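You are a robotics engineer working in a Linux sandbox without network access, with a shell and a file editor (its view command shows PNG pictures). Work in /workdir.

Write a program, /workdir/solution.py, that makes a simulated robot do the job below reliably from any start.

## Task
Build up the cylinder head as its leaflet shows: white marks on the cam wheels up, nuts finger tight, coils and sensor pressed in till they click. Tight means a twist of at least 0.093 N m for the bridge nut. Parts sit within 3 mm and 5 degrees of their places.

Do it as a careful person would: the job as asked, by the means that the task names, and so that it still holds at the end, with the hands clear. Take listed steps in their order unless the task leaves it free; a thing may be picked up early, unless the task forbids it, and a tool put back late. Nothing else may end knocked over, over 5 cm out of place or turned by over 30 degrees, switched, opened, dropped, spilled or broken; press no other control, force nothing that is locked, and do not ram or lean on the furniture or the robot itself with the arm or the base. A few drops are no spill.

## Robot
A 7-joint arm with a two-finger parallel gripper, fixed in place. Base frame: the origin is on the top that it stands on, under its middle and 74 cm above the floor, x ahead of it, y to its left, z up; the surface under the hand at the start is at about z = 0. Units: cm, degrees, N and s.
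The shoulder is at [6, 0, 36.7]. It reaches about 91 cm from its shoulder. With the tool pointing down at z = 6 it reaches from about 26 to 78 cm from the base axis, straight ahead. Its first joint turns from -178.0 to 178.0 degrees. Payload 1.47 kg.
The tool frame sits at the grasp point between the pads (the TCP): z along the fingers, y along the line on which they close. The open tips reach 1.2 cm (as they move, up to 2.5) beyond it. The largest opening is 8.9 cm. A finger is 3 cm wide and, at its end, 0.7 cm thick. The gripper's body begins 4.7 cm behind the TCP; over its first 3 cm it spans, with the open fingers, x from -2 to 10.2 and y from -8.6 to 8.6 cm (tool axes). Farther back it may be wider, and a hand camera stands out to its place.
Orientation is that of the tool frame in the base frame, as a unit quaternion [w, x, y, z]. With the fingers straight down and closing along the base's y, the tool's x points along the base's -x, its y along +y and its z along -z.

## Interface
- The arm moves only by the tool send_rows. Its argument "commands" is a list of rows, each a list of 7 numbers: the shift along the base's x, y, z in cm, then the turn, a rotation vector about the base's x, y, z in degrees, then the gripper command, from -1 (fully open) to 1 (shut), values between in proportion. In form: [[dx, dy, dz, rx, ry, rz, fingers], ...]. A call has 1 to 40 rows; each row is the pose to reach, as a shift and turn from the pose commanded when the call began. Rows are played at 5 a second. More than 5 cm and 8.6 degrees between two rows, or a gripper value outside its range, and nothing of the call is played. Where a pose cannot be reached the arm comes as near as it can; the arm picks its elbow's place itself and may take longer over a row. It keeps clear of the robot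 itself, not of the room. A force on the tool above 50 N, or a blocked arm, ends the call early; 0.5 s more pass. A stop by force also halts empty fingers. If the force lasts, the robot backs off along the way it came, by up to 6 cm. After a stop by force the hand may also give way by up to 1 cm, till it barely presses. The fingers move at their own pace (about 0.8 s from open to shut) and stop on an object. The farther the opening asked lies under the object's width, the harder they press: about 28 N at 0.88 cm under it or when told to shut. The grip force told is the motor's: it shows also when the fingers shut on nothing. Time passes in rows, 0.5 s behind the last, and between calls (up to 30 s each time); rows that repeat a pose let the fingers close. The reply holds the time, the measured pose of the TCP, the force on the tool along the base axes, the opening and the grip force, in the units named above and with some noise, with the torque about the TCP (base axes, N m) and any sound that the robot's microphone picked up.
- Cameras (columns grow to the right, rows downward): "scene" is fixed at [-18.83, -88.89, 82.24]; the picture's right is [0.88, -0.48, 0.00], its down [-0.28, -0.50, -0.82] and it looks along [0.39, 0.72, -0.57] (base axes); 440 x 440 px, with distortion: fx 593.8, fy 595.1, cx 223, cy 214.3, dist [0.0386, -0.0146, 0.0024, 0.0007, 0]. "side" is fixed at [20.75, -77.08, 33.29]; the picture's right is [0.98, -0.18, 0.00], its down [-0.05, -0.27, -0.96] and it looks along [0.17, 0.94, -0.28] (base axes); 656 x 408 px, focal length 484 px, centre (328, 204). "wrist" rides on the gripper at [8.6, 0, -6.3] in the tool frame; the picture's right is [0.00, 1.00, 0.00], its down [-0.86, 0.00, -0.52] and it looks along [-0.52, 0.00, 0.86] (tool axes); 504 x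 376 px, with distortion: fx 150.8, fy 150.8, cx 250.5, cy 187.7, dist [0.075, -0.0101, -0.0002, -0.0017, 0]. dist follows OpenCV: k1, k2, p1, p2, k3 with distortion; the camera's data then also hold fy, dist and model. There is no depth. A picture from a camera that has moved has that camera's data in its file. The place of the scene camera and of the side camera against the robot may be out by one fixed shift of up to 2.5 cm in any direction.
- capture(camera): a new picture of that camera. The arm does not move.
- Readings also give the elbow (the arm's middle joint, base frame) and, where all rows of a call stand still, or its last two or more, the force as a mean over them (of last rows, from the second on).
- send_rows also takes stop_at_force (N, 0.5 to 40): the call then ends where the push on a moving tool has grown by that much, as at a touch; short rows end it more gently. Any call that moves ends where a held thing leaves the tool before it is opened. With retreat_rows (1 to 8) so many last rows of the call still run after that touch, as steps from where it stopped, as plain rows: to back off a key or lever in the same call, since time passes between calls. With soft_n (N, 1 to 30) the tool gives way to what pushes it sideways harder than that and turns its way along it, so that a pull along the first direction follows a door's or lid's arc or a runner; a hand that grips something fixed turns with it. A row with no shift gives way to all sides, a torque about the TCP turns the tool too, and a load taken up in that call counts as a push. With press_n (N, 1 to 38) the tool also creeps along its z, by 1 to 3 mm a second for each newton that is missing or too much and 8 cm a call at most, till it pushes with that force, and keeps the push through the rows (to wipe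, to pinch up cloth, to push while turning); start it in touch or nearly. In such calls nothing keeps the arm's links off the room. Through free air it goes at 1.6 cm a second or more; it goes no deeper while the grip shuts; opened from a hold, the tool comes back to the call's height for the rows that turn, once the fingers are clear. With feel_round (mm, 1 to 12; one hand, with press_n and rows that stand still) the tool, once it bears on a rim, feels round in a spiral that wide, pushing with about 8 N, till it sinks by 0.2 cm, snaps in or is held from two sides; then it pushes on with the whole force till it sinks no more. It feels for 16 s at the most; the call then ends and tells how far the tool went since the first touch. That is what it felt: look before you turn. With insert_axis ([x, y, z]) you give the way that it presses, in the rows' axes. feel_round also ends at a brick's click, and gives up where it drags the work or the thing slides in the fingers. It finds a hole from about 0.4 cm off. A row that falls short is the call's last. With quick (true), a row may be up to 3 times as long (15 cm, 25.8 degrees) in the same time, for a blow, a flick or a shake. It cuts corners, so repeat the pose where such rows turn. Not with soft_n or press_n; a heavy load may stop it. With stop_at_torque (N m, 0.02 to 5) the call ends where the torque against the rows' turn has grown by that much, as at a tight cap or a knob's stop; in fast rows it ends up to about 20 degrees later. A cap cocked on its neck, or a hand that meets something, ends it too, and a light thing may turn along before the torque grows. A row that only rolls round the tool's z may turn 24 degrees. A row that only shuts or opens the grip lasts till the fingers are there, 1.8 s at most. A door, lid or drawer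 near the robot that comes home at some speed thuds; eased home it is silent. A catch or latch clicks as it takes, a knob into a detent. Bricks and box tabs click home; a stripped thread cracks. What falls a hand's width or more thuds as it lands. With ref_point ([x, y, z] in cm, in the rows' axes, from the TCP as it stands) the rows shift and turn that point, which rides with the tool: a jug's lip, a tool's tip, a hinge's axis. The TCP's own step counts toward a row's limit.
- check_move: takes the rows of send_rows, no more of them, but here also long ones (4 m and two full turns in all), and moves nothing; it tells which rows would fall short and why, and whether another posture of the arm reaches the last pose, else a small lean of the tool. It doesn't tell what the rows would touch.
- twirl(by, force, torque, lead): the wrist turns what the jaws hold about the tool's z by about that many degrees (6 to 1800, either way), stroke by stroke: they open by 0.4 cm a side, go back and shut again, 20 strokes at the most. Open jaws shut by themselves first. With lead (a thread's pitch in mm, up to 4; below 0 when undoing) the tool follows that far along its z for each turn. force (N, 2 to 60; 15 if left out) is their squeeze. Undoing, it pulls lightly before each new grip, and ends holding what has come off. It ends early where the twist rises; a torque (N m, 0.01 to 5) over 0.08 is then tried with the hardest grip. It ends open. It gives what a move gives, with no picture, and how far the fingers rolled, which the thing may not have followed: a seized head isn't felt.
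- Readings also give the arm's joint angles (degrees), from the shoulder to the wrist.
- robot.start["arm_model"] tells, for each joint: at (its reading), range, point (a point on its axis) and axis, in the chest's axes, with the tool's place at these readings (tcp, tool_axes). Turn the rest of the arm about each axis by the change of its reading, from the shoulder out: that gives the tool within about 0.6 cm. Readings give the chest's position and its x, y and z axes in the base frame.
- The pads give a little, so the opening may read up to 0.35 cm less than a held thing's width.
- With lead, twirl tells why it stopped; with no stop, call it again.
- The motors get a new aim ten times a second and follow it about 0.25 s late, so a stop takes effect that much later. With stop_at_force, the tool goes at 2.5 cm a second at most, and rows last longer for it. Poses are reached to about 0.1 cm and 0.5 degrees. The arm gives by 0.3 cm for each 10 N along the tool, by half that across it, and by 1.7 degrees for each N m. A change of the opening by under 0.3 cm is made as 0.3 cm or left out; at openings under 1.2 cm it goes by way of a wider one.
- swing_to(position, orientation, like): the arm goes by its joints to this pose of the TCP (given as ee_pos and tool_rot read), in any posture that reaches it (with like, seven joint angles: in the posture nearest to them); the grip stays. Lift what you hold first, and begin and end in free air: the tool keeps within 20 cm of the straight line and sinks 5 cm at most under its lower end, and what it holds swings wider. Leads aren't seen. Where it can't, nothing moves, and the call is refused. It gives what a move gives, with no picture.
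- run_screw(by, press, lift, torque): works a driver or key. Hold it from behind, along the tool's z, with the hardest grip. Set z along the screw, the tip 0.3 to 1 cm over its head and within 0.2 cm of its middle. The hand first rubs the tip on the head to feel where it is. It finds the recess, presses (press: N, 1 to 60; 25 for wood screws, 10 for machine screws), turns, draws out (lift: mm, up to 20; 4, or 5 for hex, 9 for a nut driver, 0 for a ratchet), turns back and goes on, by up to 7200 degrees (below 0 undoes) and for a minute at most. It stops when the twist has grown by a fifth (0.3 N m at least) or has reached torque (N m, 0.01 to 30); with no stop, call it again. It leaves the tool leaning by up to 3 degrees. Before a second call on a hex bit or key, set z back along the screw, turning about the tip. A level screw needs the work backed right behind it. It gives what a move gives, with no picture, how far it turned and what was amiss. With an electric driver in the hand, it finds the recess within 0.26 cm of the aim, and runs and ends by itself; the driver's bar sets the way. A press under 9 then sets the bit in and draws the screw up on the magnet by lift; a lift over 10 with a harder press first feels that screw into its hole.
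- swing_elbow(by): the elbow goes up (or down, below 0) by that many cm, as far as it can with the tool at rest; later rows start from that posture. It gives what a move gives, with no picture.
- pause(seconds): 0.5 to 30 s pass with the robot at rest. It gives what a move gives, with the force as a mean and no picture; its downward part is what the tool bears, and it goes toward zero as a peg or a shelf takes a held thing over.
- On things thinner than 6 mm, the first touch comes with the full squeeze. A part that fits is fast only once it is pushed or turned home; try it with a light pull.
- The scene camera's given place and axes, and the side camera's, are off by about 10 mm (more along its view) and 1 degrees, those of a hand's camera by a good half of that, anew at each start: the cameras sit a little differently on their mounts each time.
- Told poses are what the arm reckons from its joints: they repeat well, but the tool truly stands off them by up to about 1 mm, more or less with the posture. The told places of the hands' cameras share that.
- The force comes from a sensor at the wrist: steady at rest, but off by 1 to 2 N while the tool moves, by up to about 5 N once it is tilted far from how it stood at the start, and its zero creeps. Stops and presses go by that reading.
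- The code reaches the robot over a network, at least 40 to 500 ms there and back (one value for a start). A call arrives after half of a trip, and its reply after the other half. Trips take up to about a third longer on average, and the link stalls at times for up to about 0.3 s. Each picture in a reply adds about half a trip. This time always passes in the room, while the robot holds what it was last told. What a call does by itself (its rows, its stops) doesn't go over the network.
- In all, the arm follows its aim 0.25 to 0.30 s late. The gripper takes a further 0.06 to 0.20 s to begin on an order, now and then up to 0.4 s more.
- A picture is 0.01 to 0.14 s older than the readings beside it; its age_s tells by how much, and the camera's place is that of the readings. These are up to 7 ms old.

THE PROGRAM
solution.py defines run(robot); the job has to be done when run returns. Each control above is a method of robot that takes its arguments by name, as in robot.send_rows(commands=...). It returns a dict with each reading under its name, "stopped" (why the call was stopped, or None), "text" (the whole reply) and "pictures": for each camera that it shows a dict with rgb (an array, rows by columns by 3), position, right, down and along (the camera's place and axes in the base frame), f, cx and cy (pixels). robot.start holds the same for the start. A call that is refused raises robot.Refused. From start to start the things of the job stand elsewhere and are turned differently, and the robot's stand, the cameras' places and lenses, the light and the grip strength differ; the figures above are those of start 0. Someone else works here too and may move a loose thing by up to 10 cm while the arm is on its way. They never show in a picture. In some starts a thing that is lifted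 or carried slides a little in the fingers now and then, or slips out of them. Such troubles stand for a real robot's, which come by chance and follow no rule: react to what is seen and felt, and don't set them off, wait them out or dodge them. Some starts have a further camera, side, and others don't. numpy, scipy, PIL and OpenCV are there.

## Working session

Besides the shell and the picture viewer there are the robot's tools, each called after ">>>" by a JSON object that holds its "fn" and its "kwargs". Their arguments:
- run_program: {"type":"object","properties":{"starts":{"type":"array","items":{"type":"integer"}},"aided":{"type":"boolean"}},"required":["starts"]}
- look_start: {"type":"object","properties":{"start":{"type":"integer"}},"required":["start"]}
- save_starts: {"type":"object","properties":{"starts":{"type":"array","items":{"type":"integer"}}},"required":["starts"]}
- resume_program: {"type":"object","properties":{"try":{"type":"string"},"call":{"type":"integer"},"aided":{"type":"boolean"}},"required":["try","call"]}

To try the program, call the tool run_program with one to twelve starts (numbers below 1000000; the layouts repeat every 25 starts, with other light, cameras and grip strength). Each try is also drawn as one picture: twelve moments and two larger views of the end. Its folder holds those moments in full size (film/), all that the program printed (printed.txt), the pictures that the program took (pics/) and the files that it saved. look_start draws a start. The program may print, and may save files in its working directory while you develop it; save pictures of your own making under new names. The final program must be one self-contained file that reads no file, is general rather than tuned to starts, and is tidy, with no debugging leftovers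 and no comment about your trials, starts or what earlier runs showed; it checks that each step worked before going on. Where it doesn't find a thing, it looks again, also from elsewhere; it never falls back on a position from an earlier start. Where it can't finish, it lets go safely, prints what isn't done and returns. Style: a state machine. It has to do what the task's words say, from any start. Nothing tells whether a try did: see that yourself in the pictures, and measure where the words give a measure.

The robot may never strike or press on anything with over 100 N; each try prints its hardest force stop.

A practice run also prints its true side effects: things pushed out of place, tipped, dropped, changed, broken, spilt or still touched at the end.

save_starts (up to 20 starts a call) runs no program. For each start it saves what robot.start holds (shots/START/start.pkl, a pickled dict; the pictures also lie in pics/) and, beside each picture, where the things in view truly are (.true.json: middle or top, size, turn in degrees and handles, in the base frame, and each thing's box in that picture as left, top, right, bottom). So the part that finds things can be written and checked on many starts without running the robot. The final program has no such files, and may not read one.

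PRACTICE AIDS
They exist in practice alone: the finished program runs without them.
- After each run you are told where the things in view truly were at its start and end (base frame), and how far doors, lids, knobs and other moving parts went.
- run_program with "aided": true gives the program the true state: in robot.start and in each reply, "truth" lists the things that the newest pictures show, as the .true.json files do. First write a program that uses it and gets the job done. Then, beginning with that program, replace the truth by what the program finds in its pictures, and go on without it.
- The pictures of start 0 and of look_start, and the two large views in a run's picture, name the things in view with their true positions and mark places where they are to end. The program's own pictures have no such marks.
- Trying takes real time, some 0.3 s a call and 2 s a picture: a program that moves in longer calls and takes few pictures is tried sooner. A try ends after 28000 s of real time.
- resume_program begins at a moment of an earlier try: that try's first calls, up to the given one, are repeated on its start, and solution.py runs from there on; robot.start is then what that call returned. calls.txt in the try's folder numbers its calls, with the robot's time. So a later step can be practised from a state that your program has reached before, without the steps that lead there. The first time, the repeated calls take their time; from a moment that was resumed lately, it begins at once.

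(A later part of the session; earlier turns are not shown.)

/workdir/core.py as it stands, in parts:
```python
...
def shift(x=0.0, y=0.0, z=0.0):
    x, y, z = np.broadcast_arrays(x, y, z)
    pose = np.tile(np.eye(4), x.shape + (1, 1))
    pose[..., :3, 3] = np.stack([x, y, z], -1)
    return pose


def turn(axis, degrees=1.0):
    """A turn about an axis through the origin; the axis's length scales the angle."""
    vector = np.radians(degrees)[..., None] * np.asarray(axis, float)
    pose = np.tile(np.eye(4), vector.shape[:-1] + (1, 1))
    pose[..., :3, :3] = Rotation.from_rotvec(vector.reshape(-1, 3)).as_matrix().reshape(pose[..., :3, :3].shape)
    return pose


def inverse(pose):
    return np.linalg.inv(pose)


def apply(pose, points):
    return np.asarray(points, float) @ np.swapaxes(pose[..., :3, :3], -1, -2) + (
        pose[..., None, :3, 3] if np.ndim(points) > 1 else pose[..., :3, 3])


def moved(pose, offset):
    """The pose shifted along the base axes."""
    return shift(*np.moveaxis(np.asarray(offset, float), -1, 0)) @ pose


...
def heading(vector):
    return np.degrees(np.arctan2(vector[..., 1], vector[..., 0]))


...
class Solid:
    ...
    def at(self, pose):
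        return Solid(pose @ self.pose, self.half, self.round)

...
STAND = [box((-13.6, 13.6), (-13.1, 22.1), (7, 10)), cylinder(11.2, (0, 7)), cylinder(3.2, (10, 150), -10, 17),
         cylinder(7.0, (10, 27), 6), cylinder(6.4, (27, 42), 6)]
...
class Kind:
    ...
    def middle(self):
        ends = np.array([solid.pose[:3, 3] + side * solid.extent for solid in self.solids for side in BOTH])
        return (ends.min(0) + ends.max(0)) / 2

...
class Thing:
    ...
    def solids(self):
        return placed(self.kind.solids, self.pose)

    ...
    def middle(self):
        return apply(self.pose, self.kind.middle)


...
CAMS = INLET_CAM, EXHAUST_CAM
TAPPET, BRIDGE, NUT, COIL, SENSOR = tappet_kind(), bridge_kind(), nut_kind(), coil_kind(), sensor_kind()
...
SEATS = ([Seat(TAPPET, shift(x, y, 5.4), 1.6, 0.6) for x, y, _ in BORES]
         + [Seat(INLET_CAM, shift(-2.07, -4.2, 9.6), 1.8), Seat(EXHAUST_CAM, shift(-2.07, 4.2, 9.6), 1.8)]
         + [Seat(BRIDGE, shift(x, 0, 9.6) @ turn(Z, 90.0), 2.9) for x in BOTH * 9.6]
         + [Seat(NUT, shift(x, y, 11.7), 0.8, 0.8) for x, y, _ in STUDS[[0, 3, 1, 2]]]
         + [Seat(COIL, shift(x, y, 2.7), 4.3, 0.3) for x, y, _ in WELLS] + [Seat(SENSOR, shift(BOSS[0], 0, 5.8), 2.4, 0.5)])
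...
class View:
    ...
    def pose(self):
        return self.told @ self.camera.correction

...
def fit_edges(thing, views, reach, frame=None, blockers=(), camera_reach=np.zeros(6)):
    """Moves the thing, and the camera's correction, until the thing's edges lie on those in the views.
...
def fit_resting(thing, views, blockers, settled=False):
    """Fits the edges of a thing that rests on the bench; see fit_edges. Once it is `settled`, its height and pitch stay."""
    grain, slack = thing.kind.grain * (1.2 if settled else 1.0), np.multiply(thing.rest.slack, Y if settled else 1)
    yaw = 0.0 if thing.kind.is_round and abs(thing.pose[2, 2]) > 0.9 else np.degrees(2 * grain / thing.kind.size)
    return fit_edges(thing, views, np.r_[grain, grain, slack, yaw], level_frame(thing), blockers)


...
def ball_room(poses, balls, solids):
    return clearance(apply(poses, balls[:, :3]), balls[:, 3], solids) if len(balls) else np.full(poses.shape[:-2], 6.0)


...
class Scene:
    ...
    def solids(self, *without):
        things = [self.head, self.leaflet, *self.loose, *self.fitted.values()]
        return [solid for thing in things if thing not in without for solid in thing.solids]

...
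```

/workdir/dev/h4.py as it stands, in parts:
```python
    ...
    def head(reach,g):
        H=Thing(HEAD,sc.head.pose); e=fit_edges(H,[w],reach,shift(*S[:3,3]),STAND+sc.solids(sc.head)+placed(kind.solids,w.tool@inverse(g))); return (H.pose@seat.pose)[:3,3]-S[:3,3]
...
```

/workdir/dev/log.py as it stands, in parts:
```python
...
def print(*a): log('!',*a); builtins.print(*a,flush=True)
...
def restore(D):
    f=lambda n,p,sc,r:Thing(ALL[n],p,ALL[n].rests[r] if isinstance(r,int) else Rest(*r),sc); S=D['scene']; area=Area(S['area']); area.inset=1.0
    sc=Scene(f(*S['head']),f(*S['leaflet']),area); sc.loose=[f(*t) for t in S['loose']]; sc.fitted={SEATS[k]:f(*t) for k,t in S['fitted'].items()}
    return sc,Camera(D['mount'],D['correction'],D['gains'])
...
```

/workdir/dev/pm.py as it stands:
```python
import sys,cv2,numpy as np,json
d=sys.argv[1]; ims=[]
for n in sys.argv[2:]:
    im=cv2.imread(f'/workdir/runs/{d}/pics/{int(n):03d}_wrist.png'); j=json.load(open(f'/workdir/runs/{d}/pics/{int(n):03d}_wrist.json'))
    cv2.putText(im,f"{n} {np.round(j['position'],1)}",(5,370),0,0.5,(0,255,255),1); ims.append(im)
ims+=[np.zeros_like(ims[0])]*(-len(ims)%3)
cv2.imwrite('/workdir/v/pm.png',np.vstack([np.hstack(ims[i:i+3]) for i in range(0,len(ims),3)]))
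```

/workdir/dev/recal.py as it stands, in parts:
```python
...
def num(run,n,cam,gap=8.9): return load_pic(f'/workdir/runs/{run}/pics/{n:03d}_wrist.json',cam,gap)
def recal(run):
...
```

View /workdir/v/a.png

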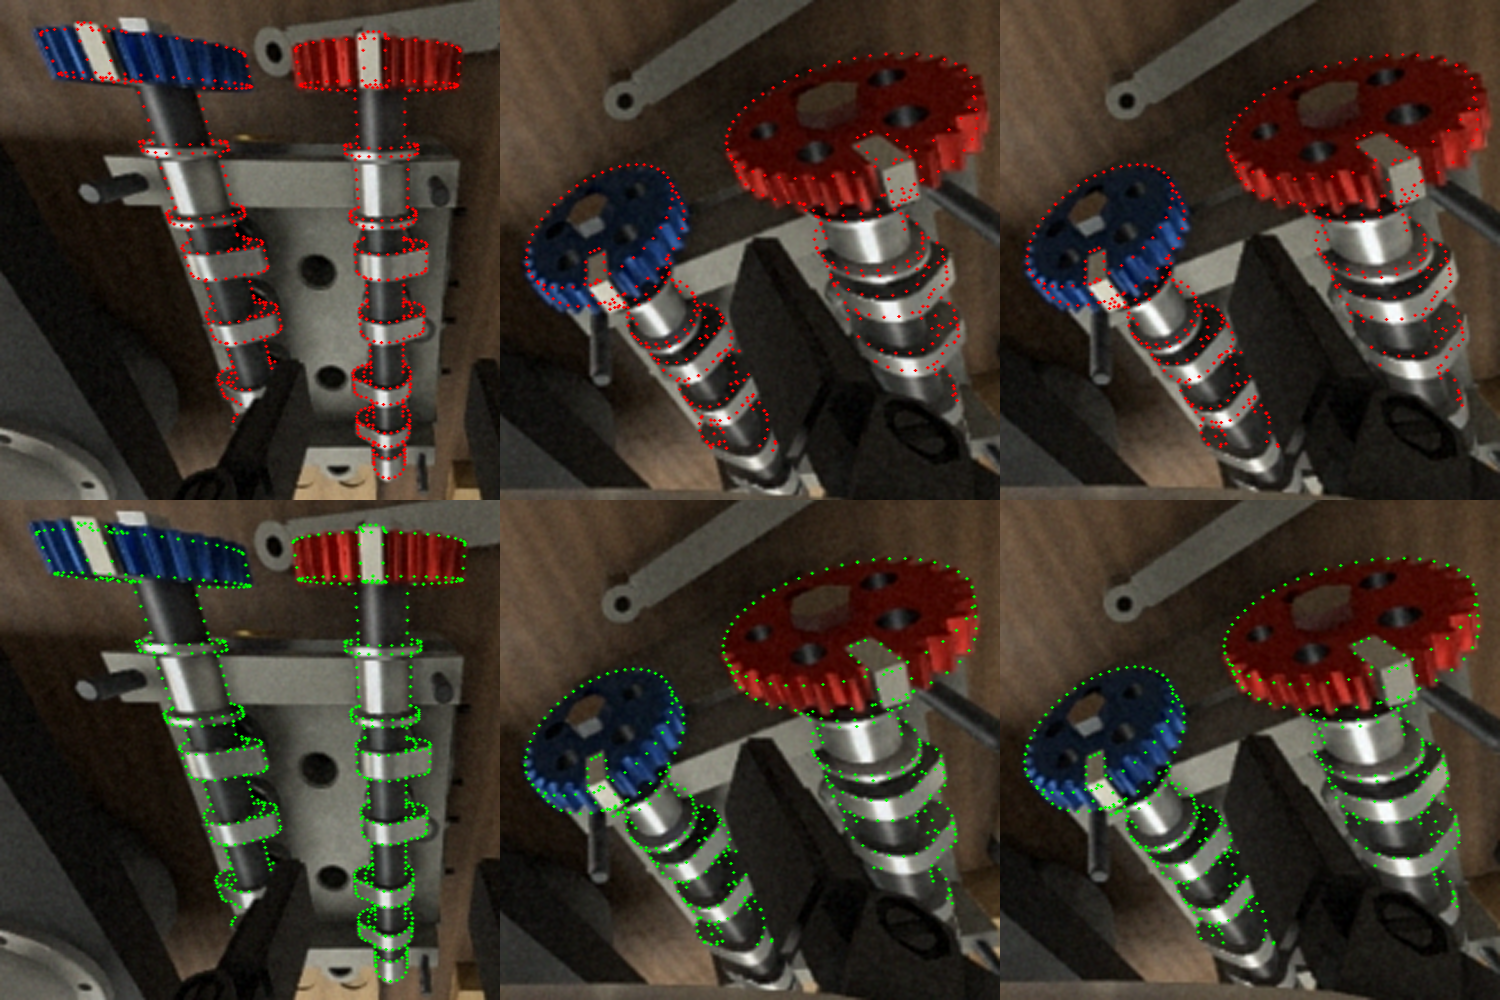

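```bash
cd /workdir && python3 dev/pm.py 056_start356 853 861 865 875 880 886 905 920 928; sed -n '800,832p' runs/056_start356/calls.txt | awk '{printf "%s:%s:%s ",$1,$2,$4}'; cat src/70_arm.py
```

```text
800:1113.6:send_rows 801:1116.0:swing_to 802:1116.1:check_move 803:1117.2:pause 804:1117.3:capture 805:1121.8:send_rows 806:1124.5:send_rows 807:1125.6:pause 808:1125.7:capture 809:1127.4:send_rows 810:1128.5:pause 811:1129.3:send_rows 812:1130.4:pause 813:1131.3:send_rows 814:1132.4:pause 815:1134.9:send_rows 816:1136.3:send_rows 817:1137.4:pause 818:1137.5:capture 819:1138.5:send_rows 820:1140.2:send_rows 821:1141.6:send_rows 822:1142.7:pause 823:1142.8:capture 824:1144.5:swing_to 825:1144.6:check_move 826:1147.4:send_rows 827:1149.5:send_rows 828:1150.6:pause 829:1150.7:capture 830:1151.8:send_rows 831:1153.0:pause 832:1153.9:send_rows 

# ---------------------------------------------------------------------------------------------------------
# Driving the arm
# ---------------------------------------------------------------------------------------------------------

class Setback(Exception):
    """A step did not work out; the job goes on from what is seen and felt then."""


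class Refusal(Setback):
    """The robot would not make a move."""


class Arm:
    """Moves the tool to poses in the base frame and keeps the newest readings."""

    def __init__(self, robot):
        self.robot, self.trail, self.clicked = robot, [], False
        self.read(robot.start)
        self.opening = FULL_GAP if self.gap > FULL_GAP - 0.3 else self.gap
        self.camera = Camera(inverse(self.pose) @ camera_pose(robot.start["pictures"]["wrist"]))

    def read(self, reply):
        w, x, y, z = reply["tool_rot"]
        self.pose = shift(*reply["ee_pos"])
        self.pose[:3, :3] = Rotation.from_quat([x, y, z, w]).as_matrix()
        self.joints, self.force = np.array(reply["joint angles"], float), np.array(reply["ft_force"], float)
        self.torque, self.gap, self.stopped = np.array(reply["torque"], float), reply["finger_gap"], reply.get("stopped")
        self.clicked |= bool(re.search(r"heard.*(snap|click)", reply.get("text", "")))

    def call(self, control, **arguments):
        """Runs one of the robot's controls; tells whether it ran to its end."""
        try:
            self.read(getattr(self.robot, control)(**arguments))
        except self.robot.Refused as refusal:
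            raise Refusal(f"{control} was refused: {refusal}") from None
        return not self.stopped

    def rows(self, stops, step):
        """Rows that lead from the first of the stops through the others."""
        poses, first = [], stops[0]
        for start, end in zip(stops, stops[1:]):
            count = max(length(end[:3, 3] - start[:3, 3]) / step, length(turn_between(start, end)) / 8.2, 1)
            poses += list(blend(start, end, spread(0, 1, 1 / count)[1:]))
        fingers = float(np.clip(1 - self.opening / 4.46, -1, 1))
        return [[*map(float, pose[:3, 3] - first[:3, 3]), *map(float, turn_between(first, pose)), fingers] for pose in poses]

    def line(self, *stops, step=2.5, **options):
        """Goes straight from stop to stop, by `step` a row; tells whether nothing stopped it."""
        for stop in stops:
            while len(rows := self.rows([self.pose, stop], step)) > 40:
                if not self.call("send_rows", commands=rows[:36], **options):
                    return False
            if not self.call("send_rows", commands=rows, **options):
                return False
        return True

    def sweep(self, poses, **options):
        """Goes from the first of the poses through the others in one move; tells whether nothing stopped it."""
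        return self.call("send_rows", commands=self.rows(poses, 2.5), **options)

    def go(self, *stops, step=2.5):
        if not self.line(*stops, step=step):
            raise Setback(f"the arm was stopped: {self.stopped}")

    def feel(self, *stops, force=5.0, step=0.2):
        """Goes slowly through the stops till it touches something; tells whether it did."""
        return not self.line(*stops, step=step, stop_at_force=force)

    def get_to(self, target):
        """Feels its way to a pose; tells whether it got there, or at least nearly, before it touched something."""
        if self.feel(target, force=4, step=0.25):
            log("  short", self.pose[:3, 3] - target[:3, 3], self.force, self.torque)
            if length(self.pose[:3, 3] - target[:3, 3]) > 0.35:
                return False
            self.go(moved(self.pose, 0.12 * Z))
        return True

    def press(self, force):
        """Pushes down harder and harder, till a part clicks home, the force is reached or the tool slides; then eases off.

        The arm yields sideways under the load, which would cock the part, so the tool is steered back each time.
        """
        start = self.pose
        for _ in range(22):
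            off = (self.pose - start)[:3, 3]
            if self.clicked or self.force[2] > force or off[2] < -1.5:
                break
            if not self.sweep(moved(self.pose, np.outer(np.linspace(0, 1, 8), -off * [1, 1, 0] - 0.16 * Z))):
                break
            log_last = off, self.force
        log("  push", (self.pose - start)[:3, 3], self.force, self.clicked, locals().get("log_last"))
        for _ in range(4):
            if self.force[2] > 4:
                self.sweep(moved(self.pose, np.outer(np.linspace(0, 1, 8), 0.03 * self.force[2] * Z)))

    def descend(self, *stops):
        """Goes through the stops with care, and keeps the way back."""
        for stop in stops:
            self.trail.append(self.pose)
            if self.feel(stop, force=8, step=0.5):
                raise Setback(f"the hand was stopped on its way down: {self.stopped}")

    def retreat(self):
        """Goes back up the way that was kept. Sideways it feels its way, and passes over what it meets."""
        while self.trail:
            stop = self.trail.pop()
            way = (stop - self.pose)[:3, 3]
            if length(way[:2]) < 2 * abs(way[2]) + 1:
                self.go(stop, step=0.8 if length(way) < 5 else 2.0)
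            elif self.feel(stop, force=8, step=0.5):
                log("  met", self.pose[:3, 3], self.force, self.stopped)
                self.feel(moved(self.pose, 2.5 * Z), moved(stop, 2.5 * Z), force=8, step=0.5)

    def reaches(self, stops):
        rows = self.rows([self.pose, *stops], 4.5)
        return not self.robot.check_move(commands=rows[::-1][::len(rows) // 40 + 1][::-1]).get("would fall short")

    def stand(self, rows=1, **options):
        return self.sweep([self.pose] * (rows + 1), **options)

    def set_fingers(self, opening):
        if opening != self.opening:
            self.opening = opening
            self.stand(2)

    def rest(self, seconds=0.5):
        self.call("pause", seconds=seconds)

    def align(self, target, tolerance=0.03):
        """Goes with care to a pose in free air and takes out what the arm is off by."""
        for _ in range(3):
            if self.feel(target, force=8, step=0.3):
                raise Setback(f"the hand was stopped on its way: {self.stopped}")
            self.rest()
            if length(self.pose[:3, 3] - target[:3, 3]) < tolerance and length(turn_between(self.pose, target)) < 0.2:
                break

    def look(self):
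        self.rest()
        return View(self.robot.capture(camera="wrist")["pictures"]["wrist"], self.camera, self.gap)

    def hop(self, joints):
        tool = tool_pose(joints)
        x, y, z, w = map(float, Rotation.from_matrix(tool[:3, :3]).as_quat())
        if not self.call("swing_to", position=tool[:3, 3].tolist(), orientation=[w, x, y, z], like=joints.tolist()):
            raise Setback(f"the arm was stopped: {self.stopped}")

    def swing(self, goal, obstacles, load=NO_LOAD, bench=None):
        """Goes to a posture by hops short enough that the robot keeps to the planned path; tells whether it found one."""
        barred = []
        for longest in (65, 45, 30, 30):
            path = swing_path(self.joints, goal, self.gap, load, obstacles, bench, barred)
            if path is None:
                break
            try:
                for end in path:
                    start = self.joints
                    for share in spread(0, 1, longest / max(joint_distance(start, end), longest))[1:]:
                        self.hop(start + share * (end - start))
                return True
            except Refusal:
                barred += [np.array([self.joints, end])] * (longest < 65)
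        return False
```

View /workdir/v/pm.png

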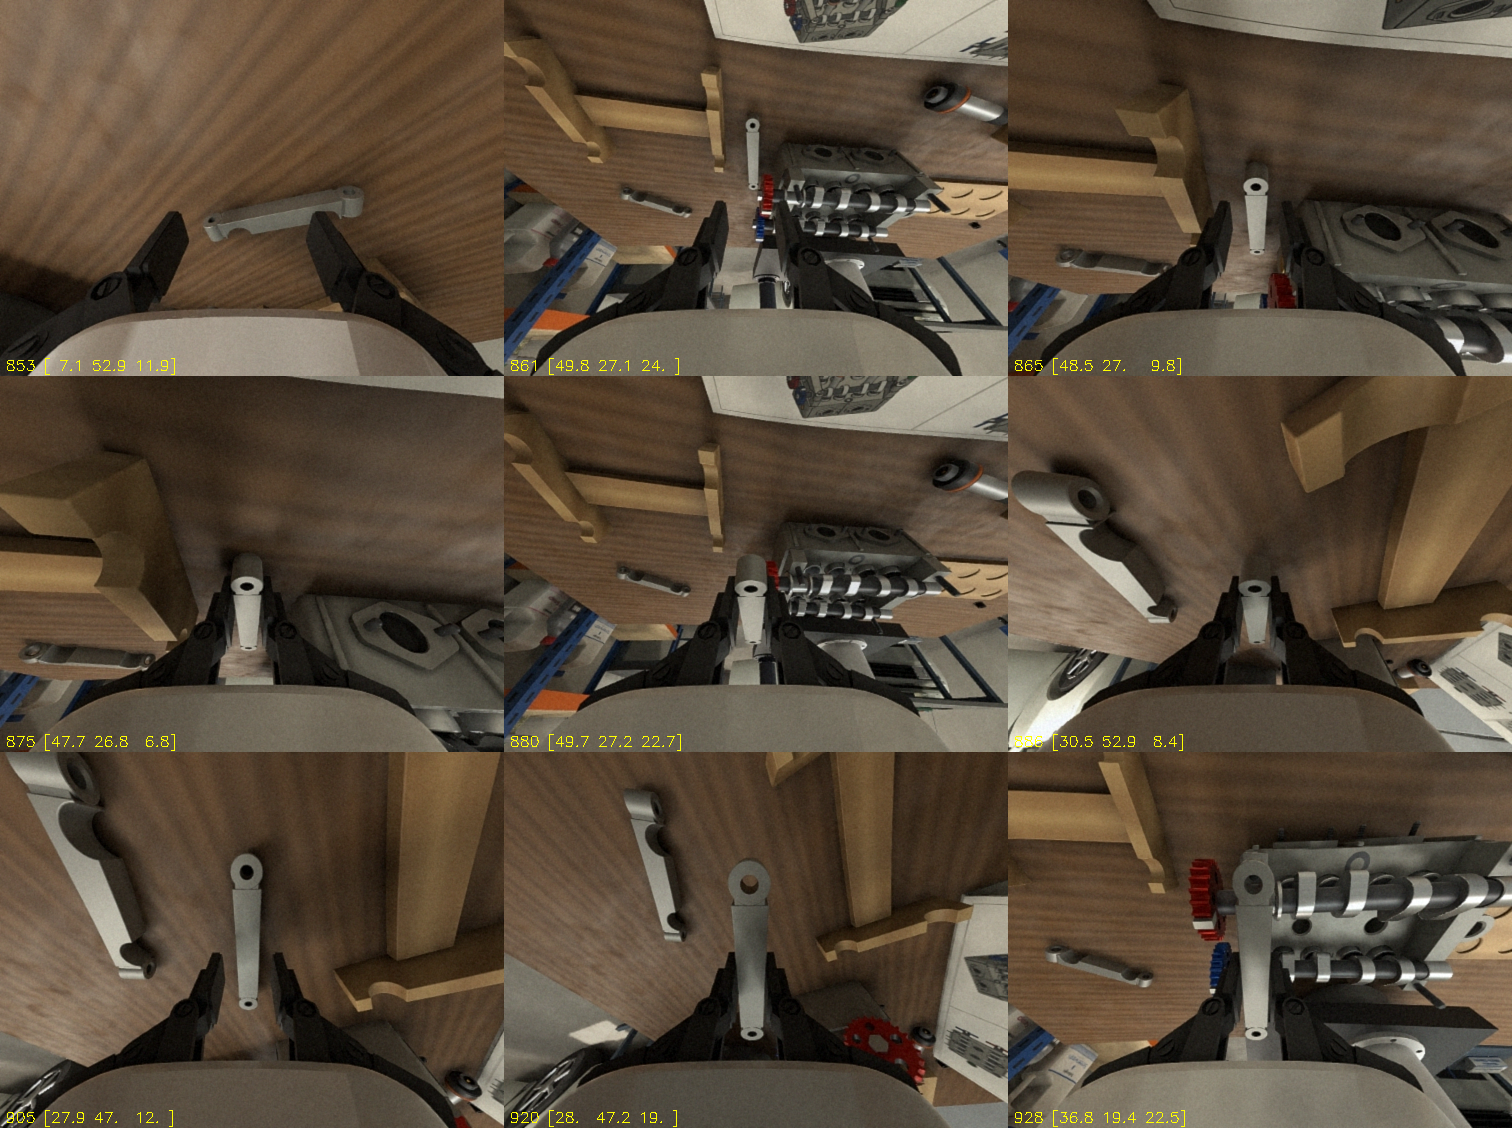

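```bash
cd /workdir/dev && export OMP_NUM_THREADS=1 && cat > t356b.py <<'E'
from recal import *
run='056_start356'; sc,cam=restore(recal(run)); sc.loose=[t for t in sc.loose if t.kind not in (TAPPET,*CAMS)]
for s in SEATS[:10]: sc.fitted[s]=Thing(s.kind,sc.head.pose@s.pose)
def fitcam(seat,views,held=[]):
    th=sc.fitted[seat]; fr=th.pose@shift(11.65); out=[]
    for dx,p in ((0,0),(0.45,3),(-0.45,3)):
        t=Thing(th.kind,fr@shift(dx)@turn(Y,p)@inverse(fr)@th.pose)
        e=fit_edges(t,views,[0.15,0.08,0.06,8,0.5,0.2],fr,STAND+sc.solids(th))
        w=apply(inverse(th.pose)@t.pose,[-11.55,0,0]); out.append(f'{e or 0:.2f} {w[0]+11.55:+.2f} {w[2]:+.2f}')
    print('  ',th.kind.name[:3],' | '.join(out))
for n,gap in ((861,3.8),(880,2),(928,2),(952,2),(975,2),(1038,2),(1101,2),(1164,2)):
    v=num(run,n,cam,gap); print(n); [fitcam(s,[v]) for s in SEATS[8:10]]
b=[t for t in sc.loose if t.kind is BRIDGE and abs(t.middle[1]-25)<3][0]
print(fit_resting(b,[num(run,865,cam,3.8),num(run,861,cam,3.8)],STAND+sc.solids(b),True),b.middle,heading(b.pose[:3,0]))
ex=sc.fitted[SEATS[9]]; bolt=[ex.kind.detail.solids[2].at(ex.pose)]
a,c=num(run,875,cam,2).tool,num(run,880,cam,2).tool; print(a[:3,3],c[:3,3])
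for dx in (0,2):
  P=np.array([moved(b.pose,[dx,dx*.2,z]) for z in np.arange(0,15,.5)])
  print(dx,ball_room(P,BRIDGE.balls,ex.solids).min(),ball_room(P,BRIDGE.balls,bolt).min())
E
python3 t356b.py
```

```text
861
   inl 0.76 +0.09 +0.12 | 0.57 +0.04 +0.55 | 0.59 -0.08 +0.79
   exh 0.68 +0.09 +0.06 | 0.52 +0.11 +0.67 | 0.57 -0.14 +0.80
880
   inl 0.63 +0.02 +0.19 | 0.43 +0.89 +1.11 | 0.62 -0.08 +0.52
   exh 0.36 -0.19 +0.05 | 0.65 +0.58 +1.11 | 0.38 -0.61 +0.99
928
   inl 0.63 +0.05 +0.16 | 0.37 +0.17 +0.87 | 0.49 -0.09 +0.77
   exh 0.34 +0.09 +0.21 | 0.61 +0.49 +1.28 | 0.33 -0.69 +1.04
952
   inl 0.63 +0.05 +0.12 | 0.32 +0.31 +0.71 | 0.53 -0.10 +0.78
   exh 0.33 +0.09 +0.13 | 0.60 +0.48 +1.28 | 0.35 -0.68 +0.92
975
   inl 0.65 +0.04 +0.17 | 0.34 +0.34 +0.78 | 0.54 -0.07 +0.75
   exh 0.31 +0.08 +0.06 | 0.64 +0.47 +1.29 | 0.31 -0.69 +1.07
1038
   inl 0.64 +0.04 +0.20 | 0.32 +0.37 +0.85 | 0.54 -0.01 +0.57
   exh 0.34 +0.12 +0.16 | 0.58 +0.48 +1.31 | 0.33 -0.70 +1.05
1101
   inl 0.59 +0.05 +0.14 | 0.33 +0.24 +0.90 | 0.48 -0.08 +0.82
   exh 0.31 +0.21 -0.10 | 0.58 +0.53 +1.17 | 0.36 -0.69 +0.94
1164
   inl 0.60 +0.05 +0.13 | 0.34 +0.19 +0.78 | 0.52 -0.04 +0.72
   exh 0.36 +0.22 -0.05 | 0.65 +0.50 +1.24 | 0.40 -0.70 +0.96
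0.8466869317489009 [32.68 25.49  1.07] -174.65968205014758
[37.79 25.88  2.98] [39.83 26.16 18.84]
0 0.15489418062773908 -0.25175931506624694
2 0.43344985477578457 -0.09487689307120406
```

```bash
cd /workdir && python3 dev/pm.py 056_start349 1571 1581 1616 1624 1632 1640 1831 1840 1868
```

```text
(no output)
```

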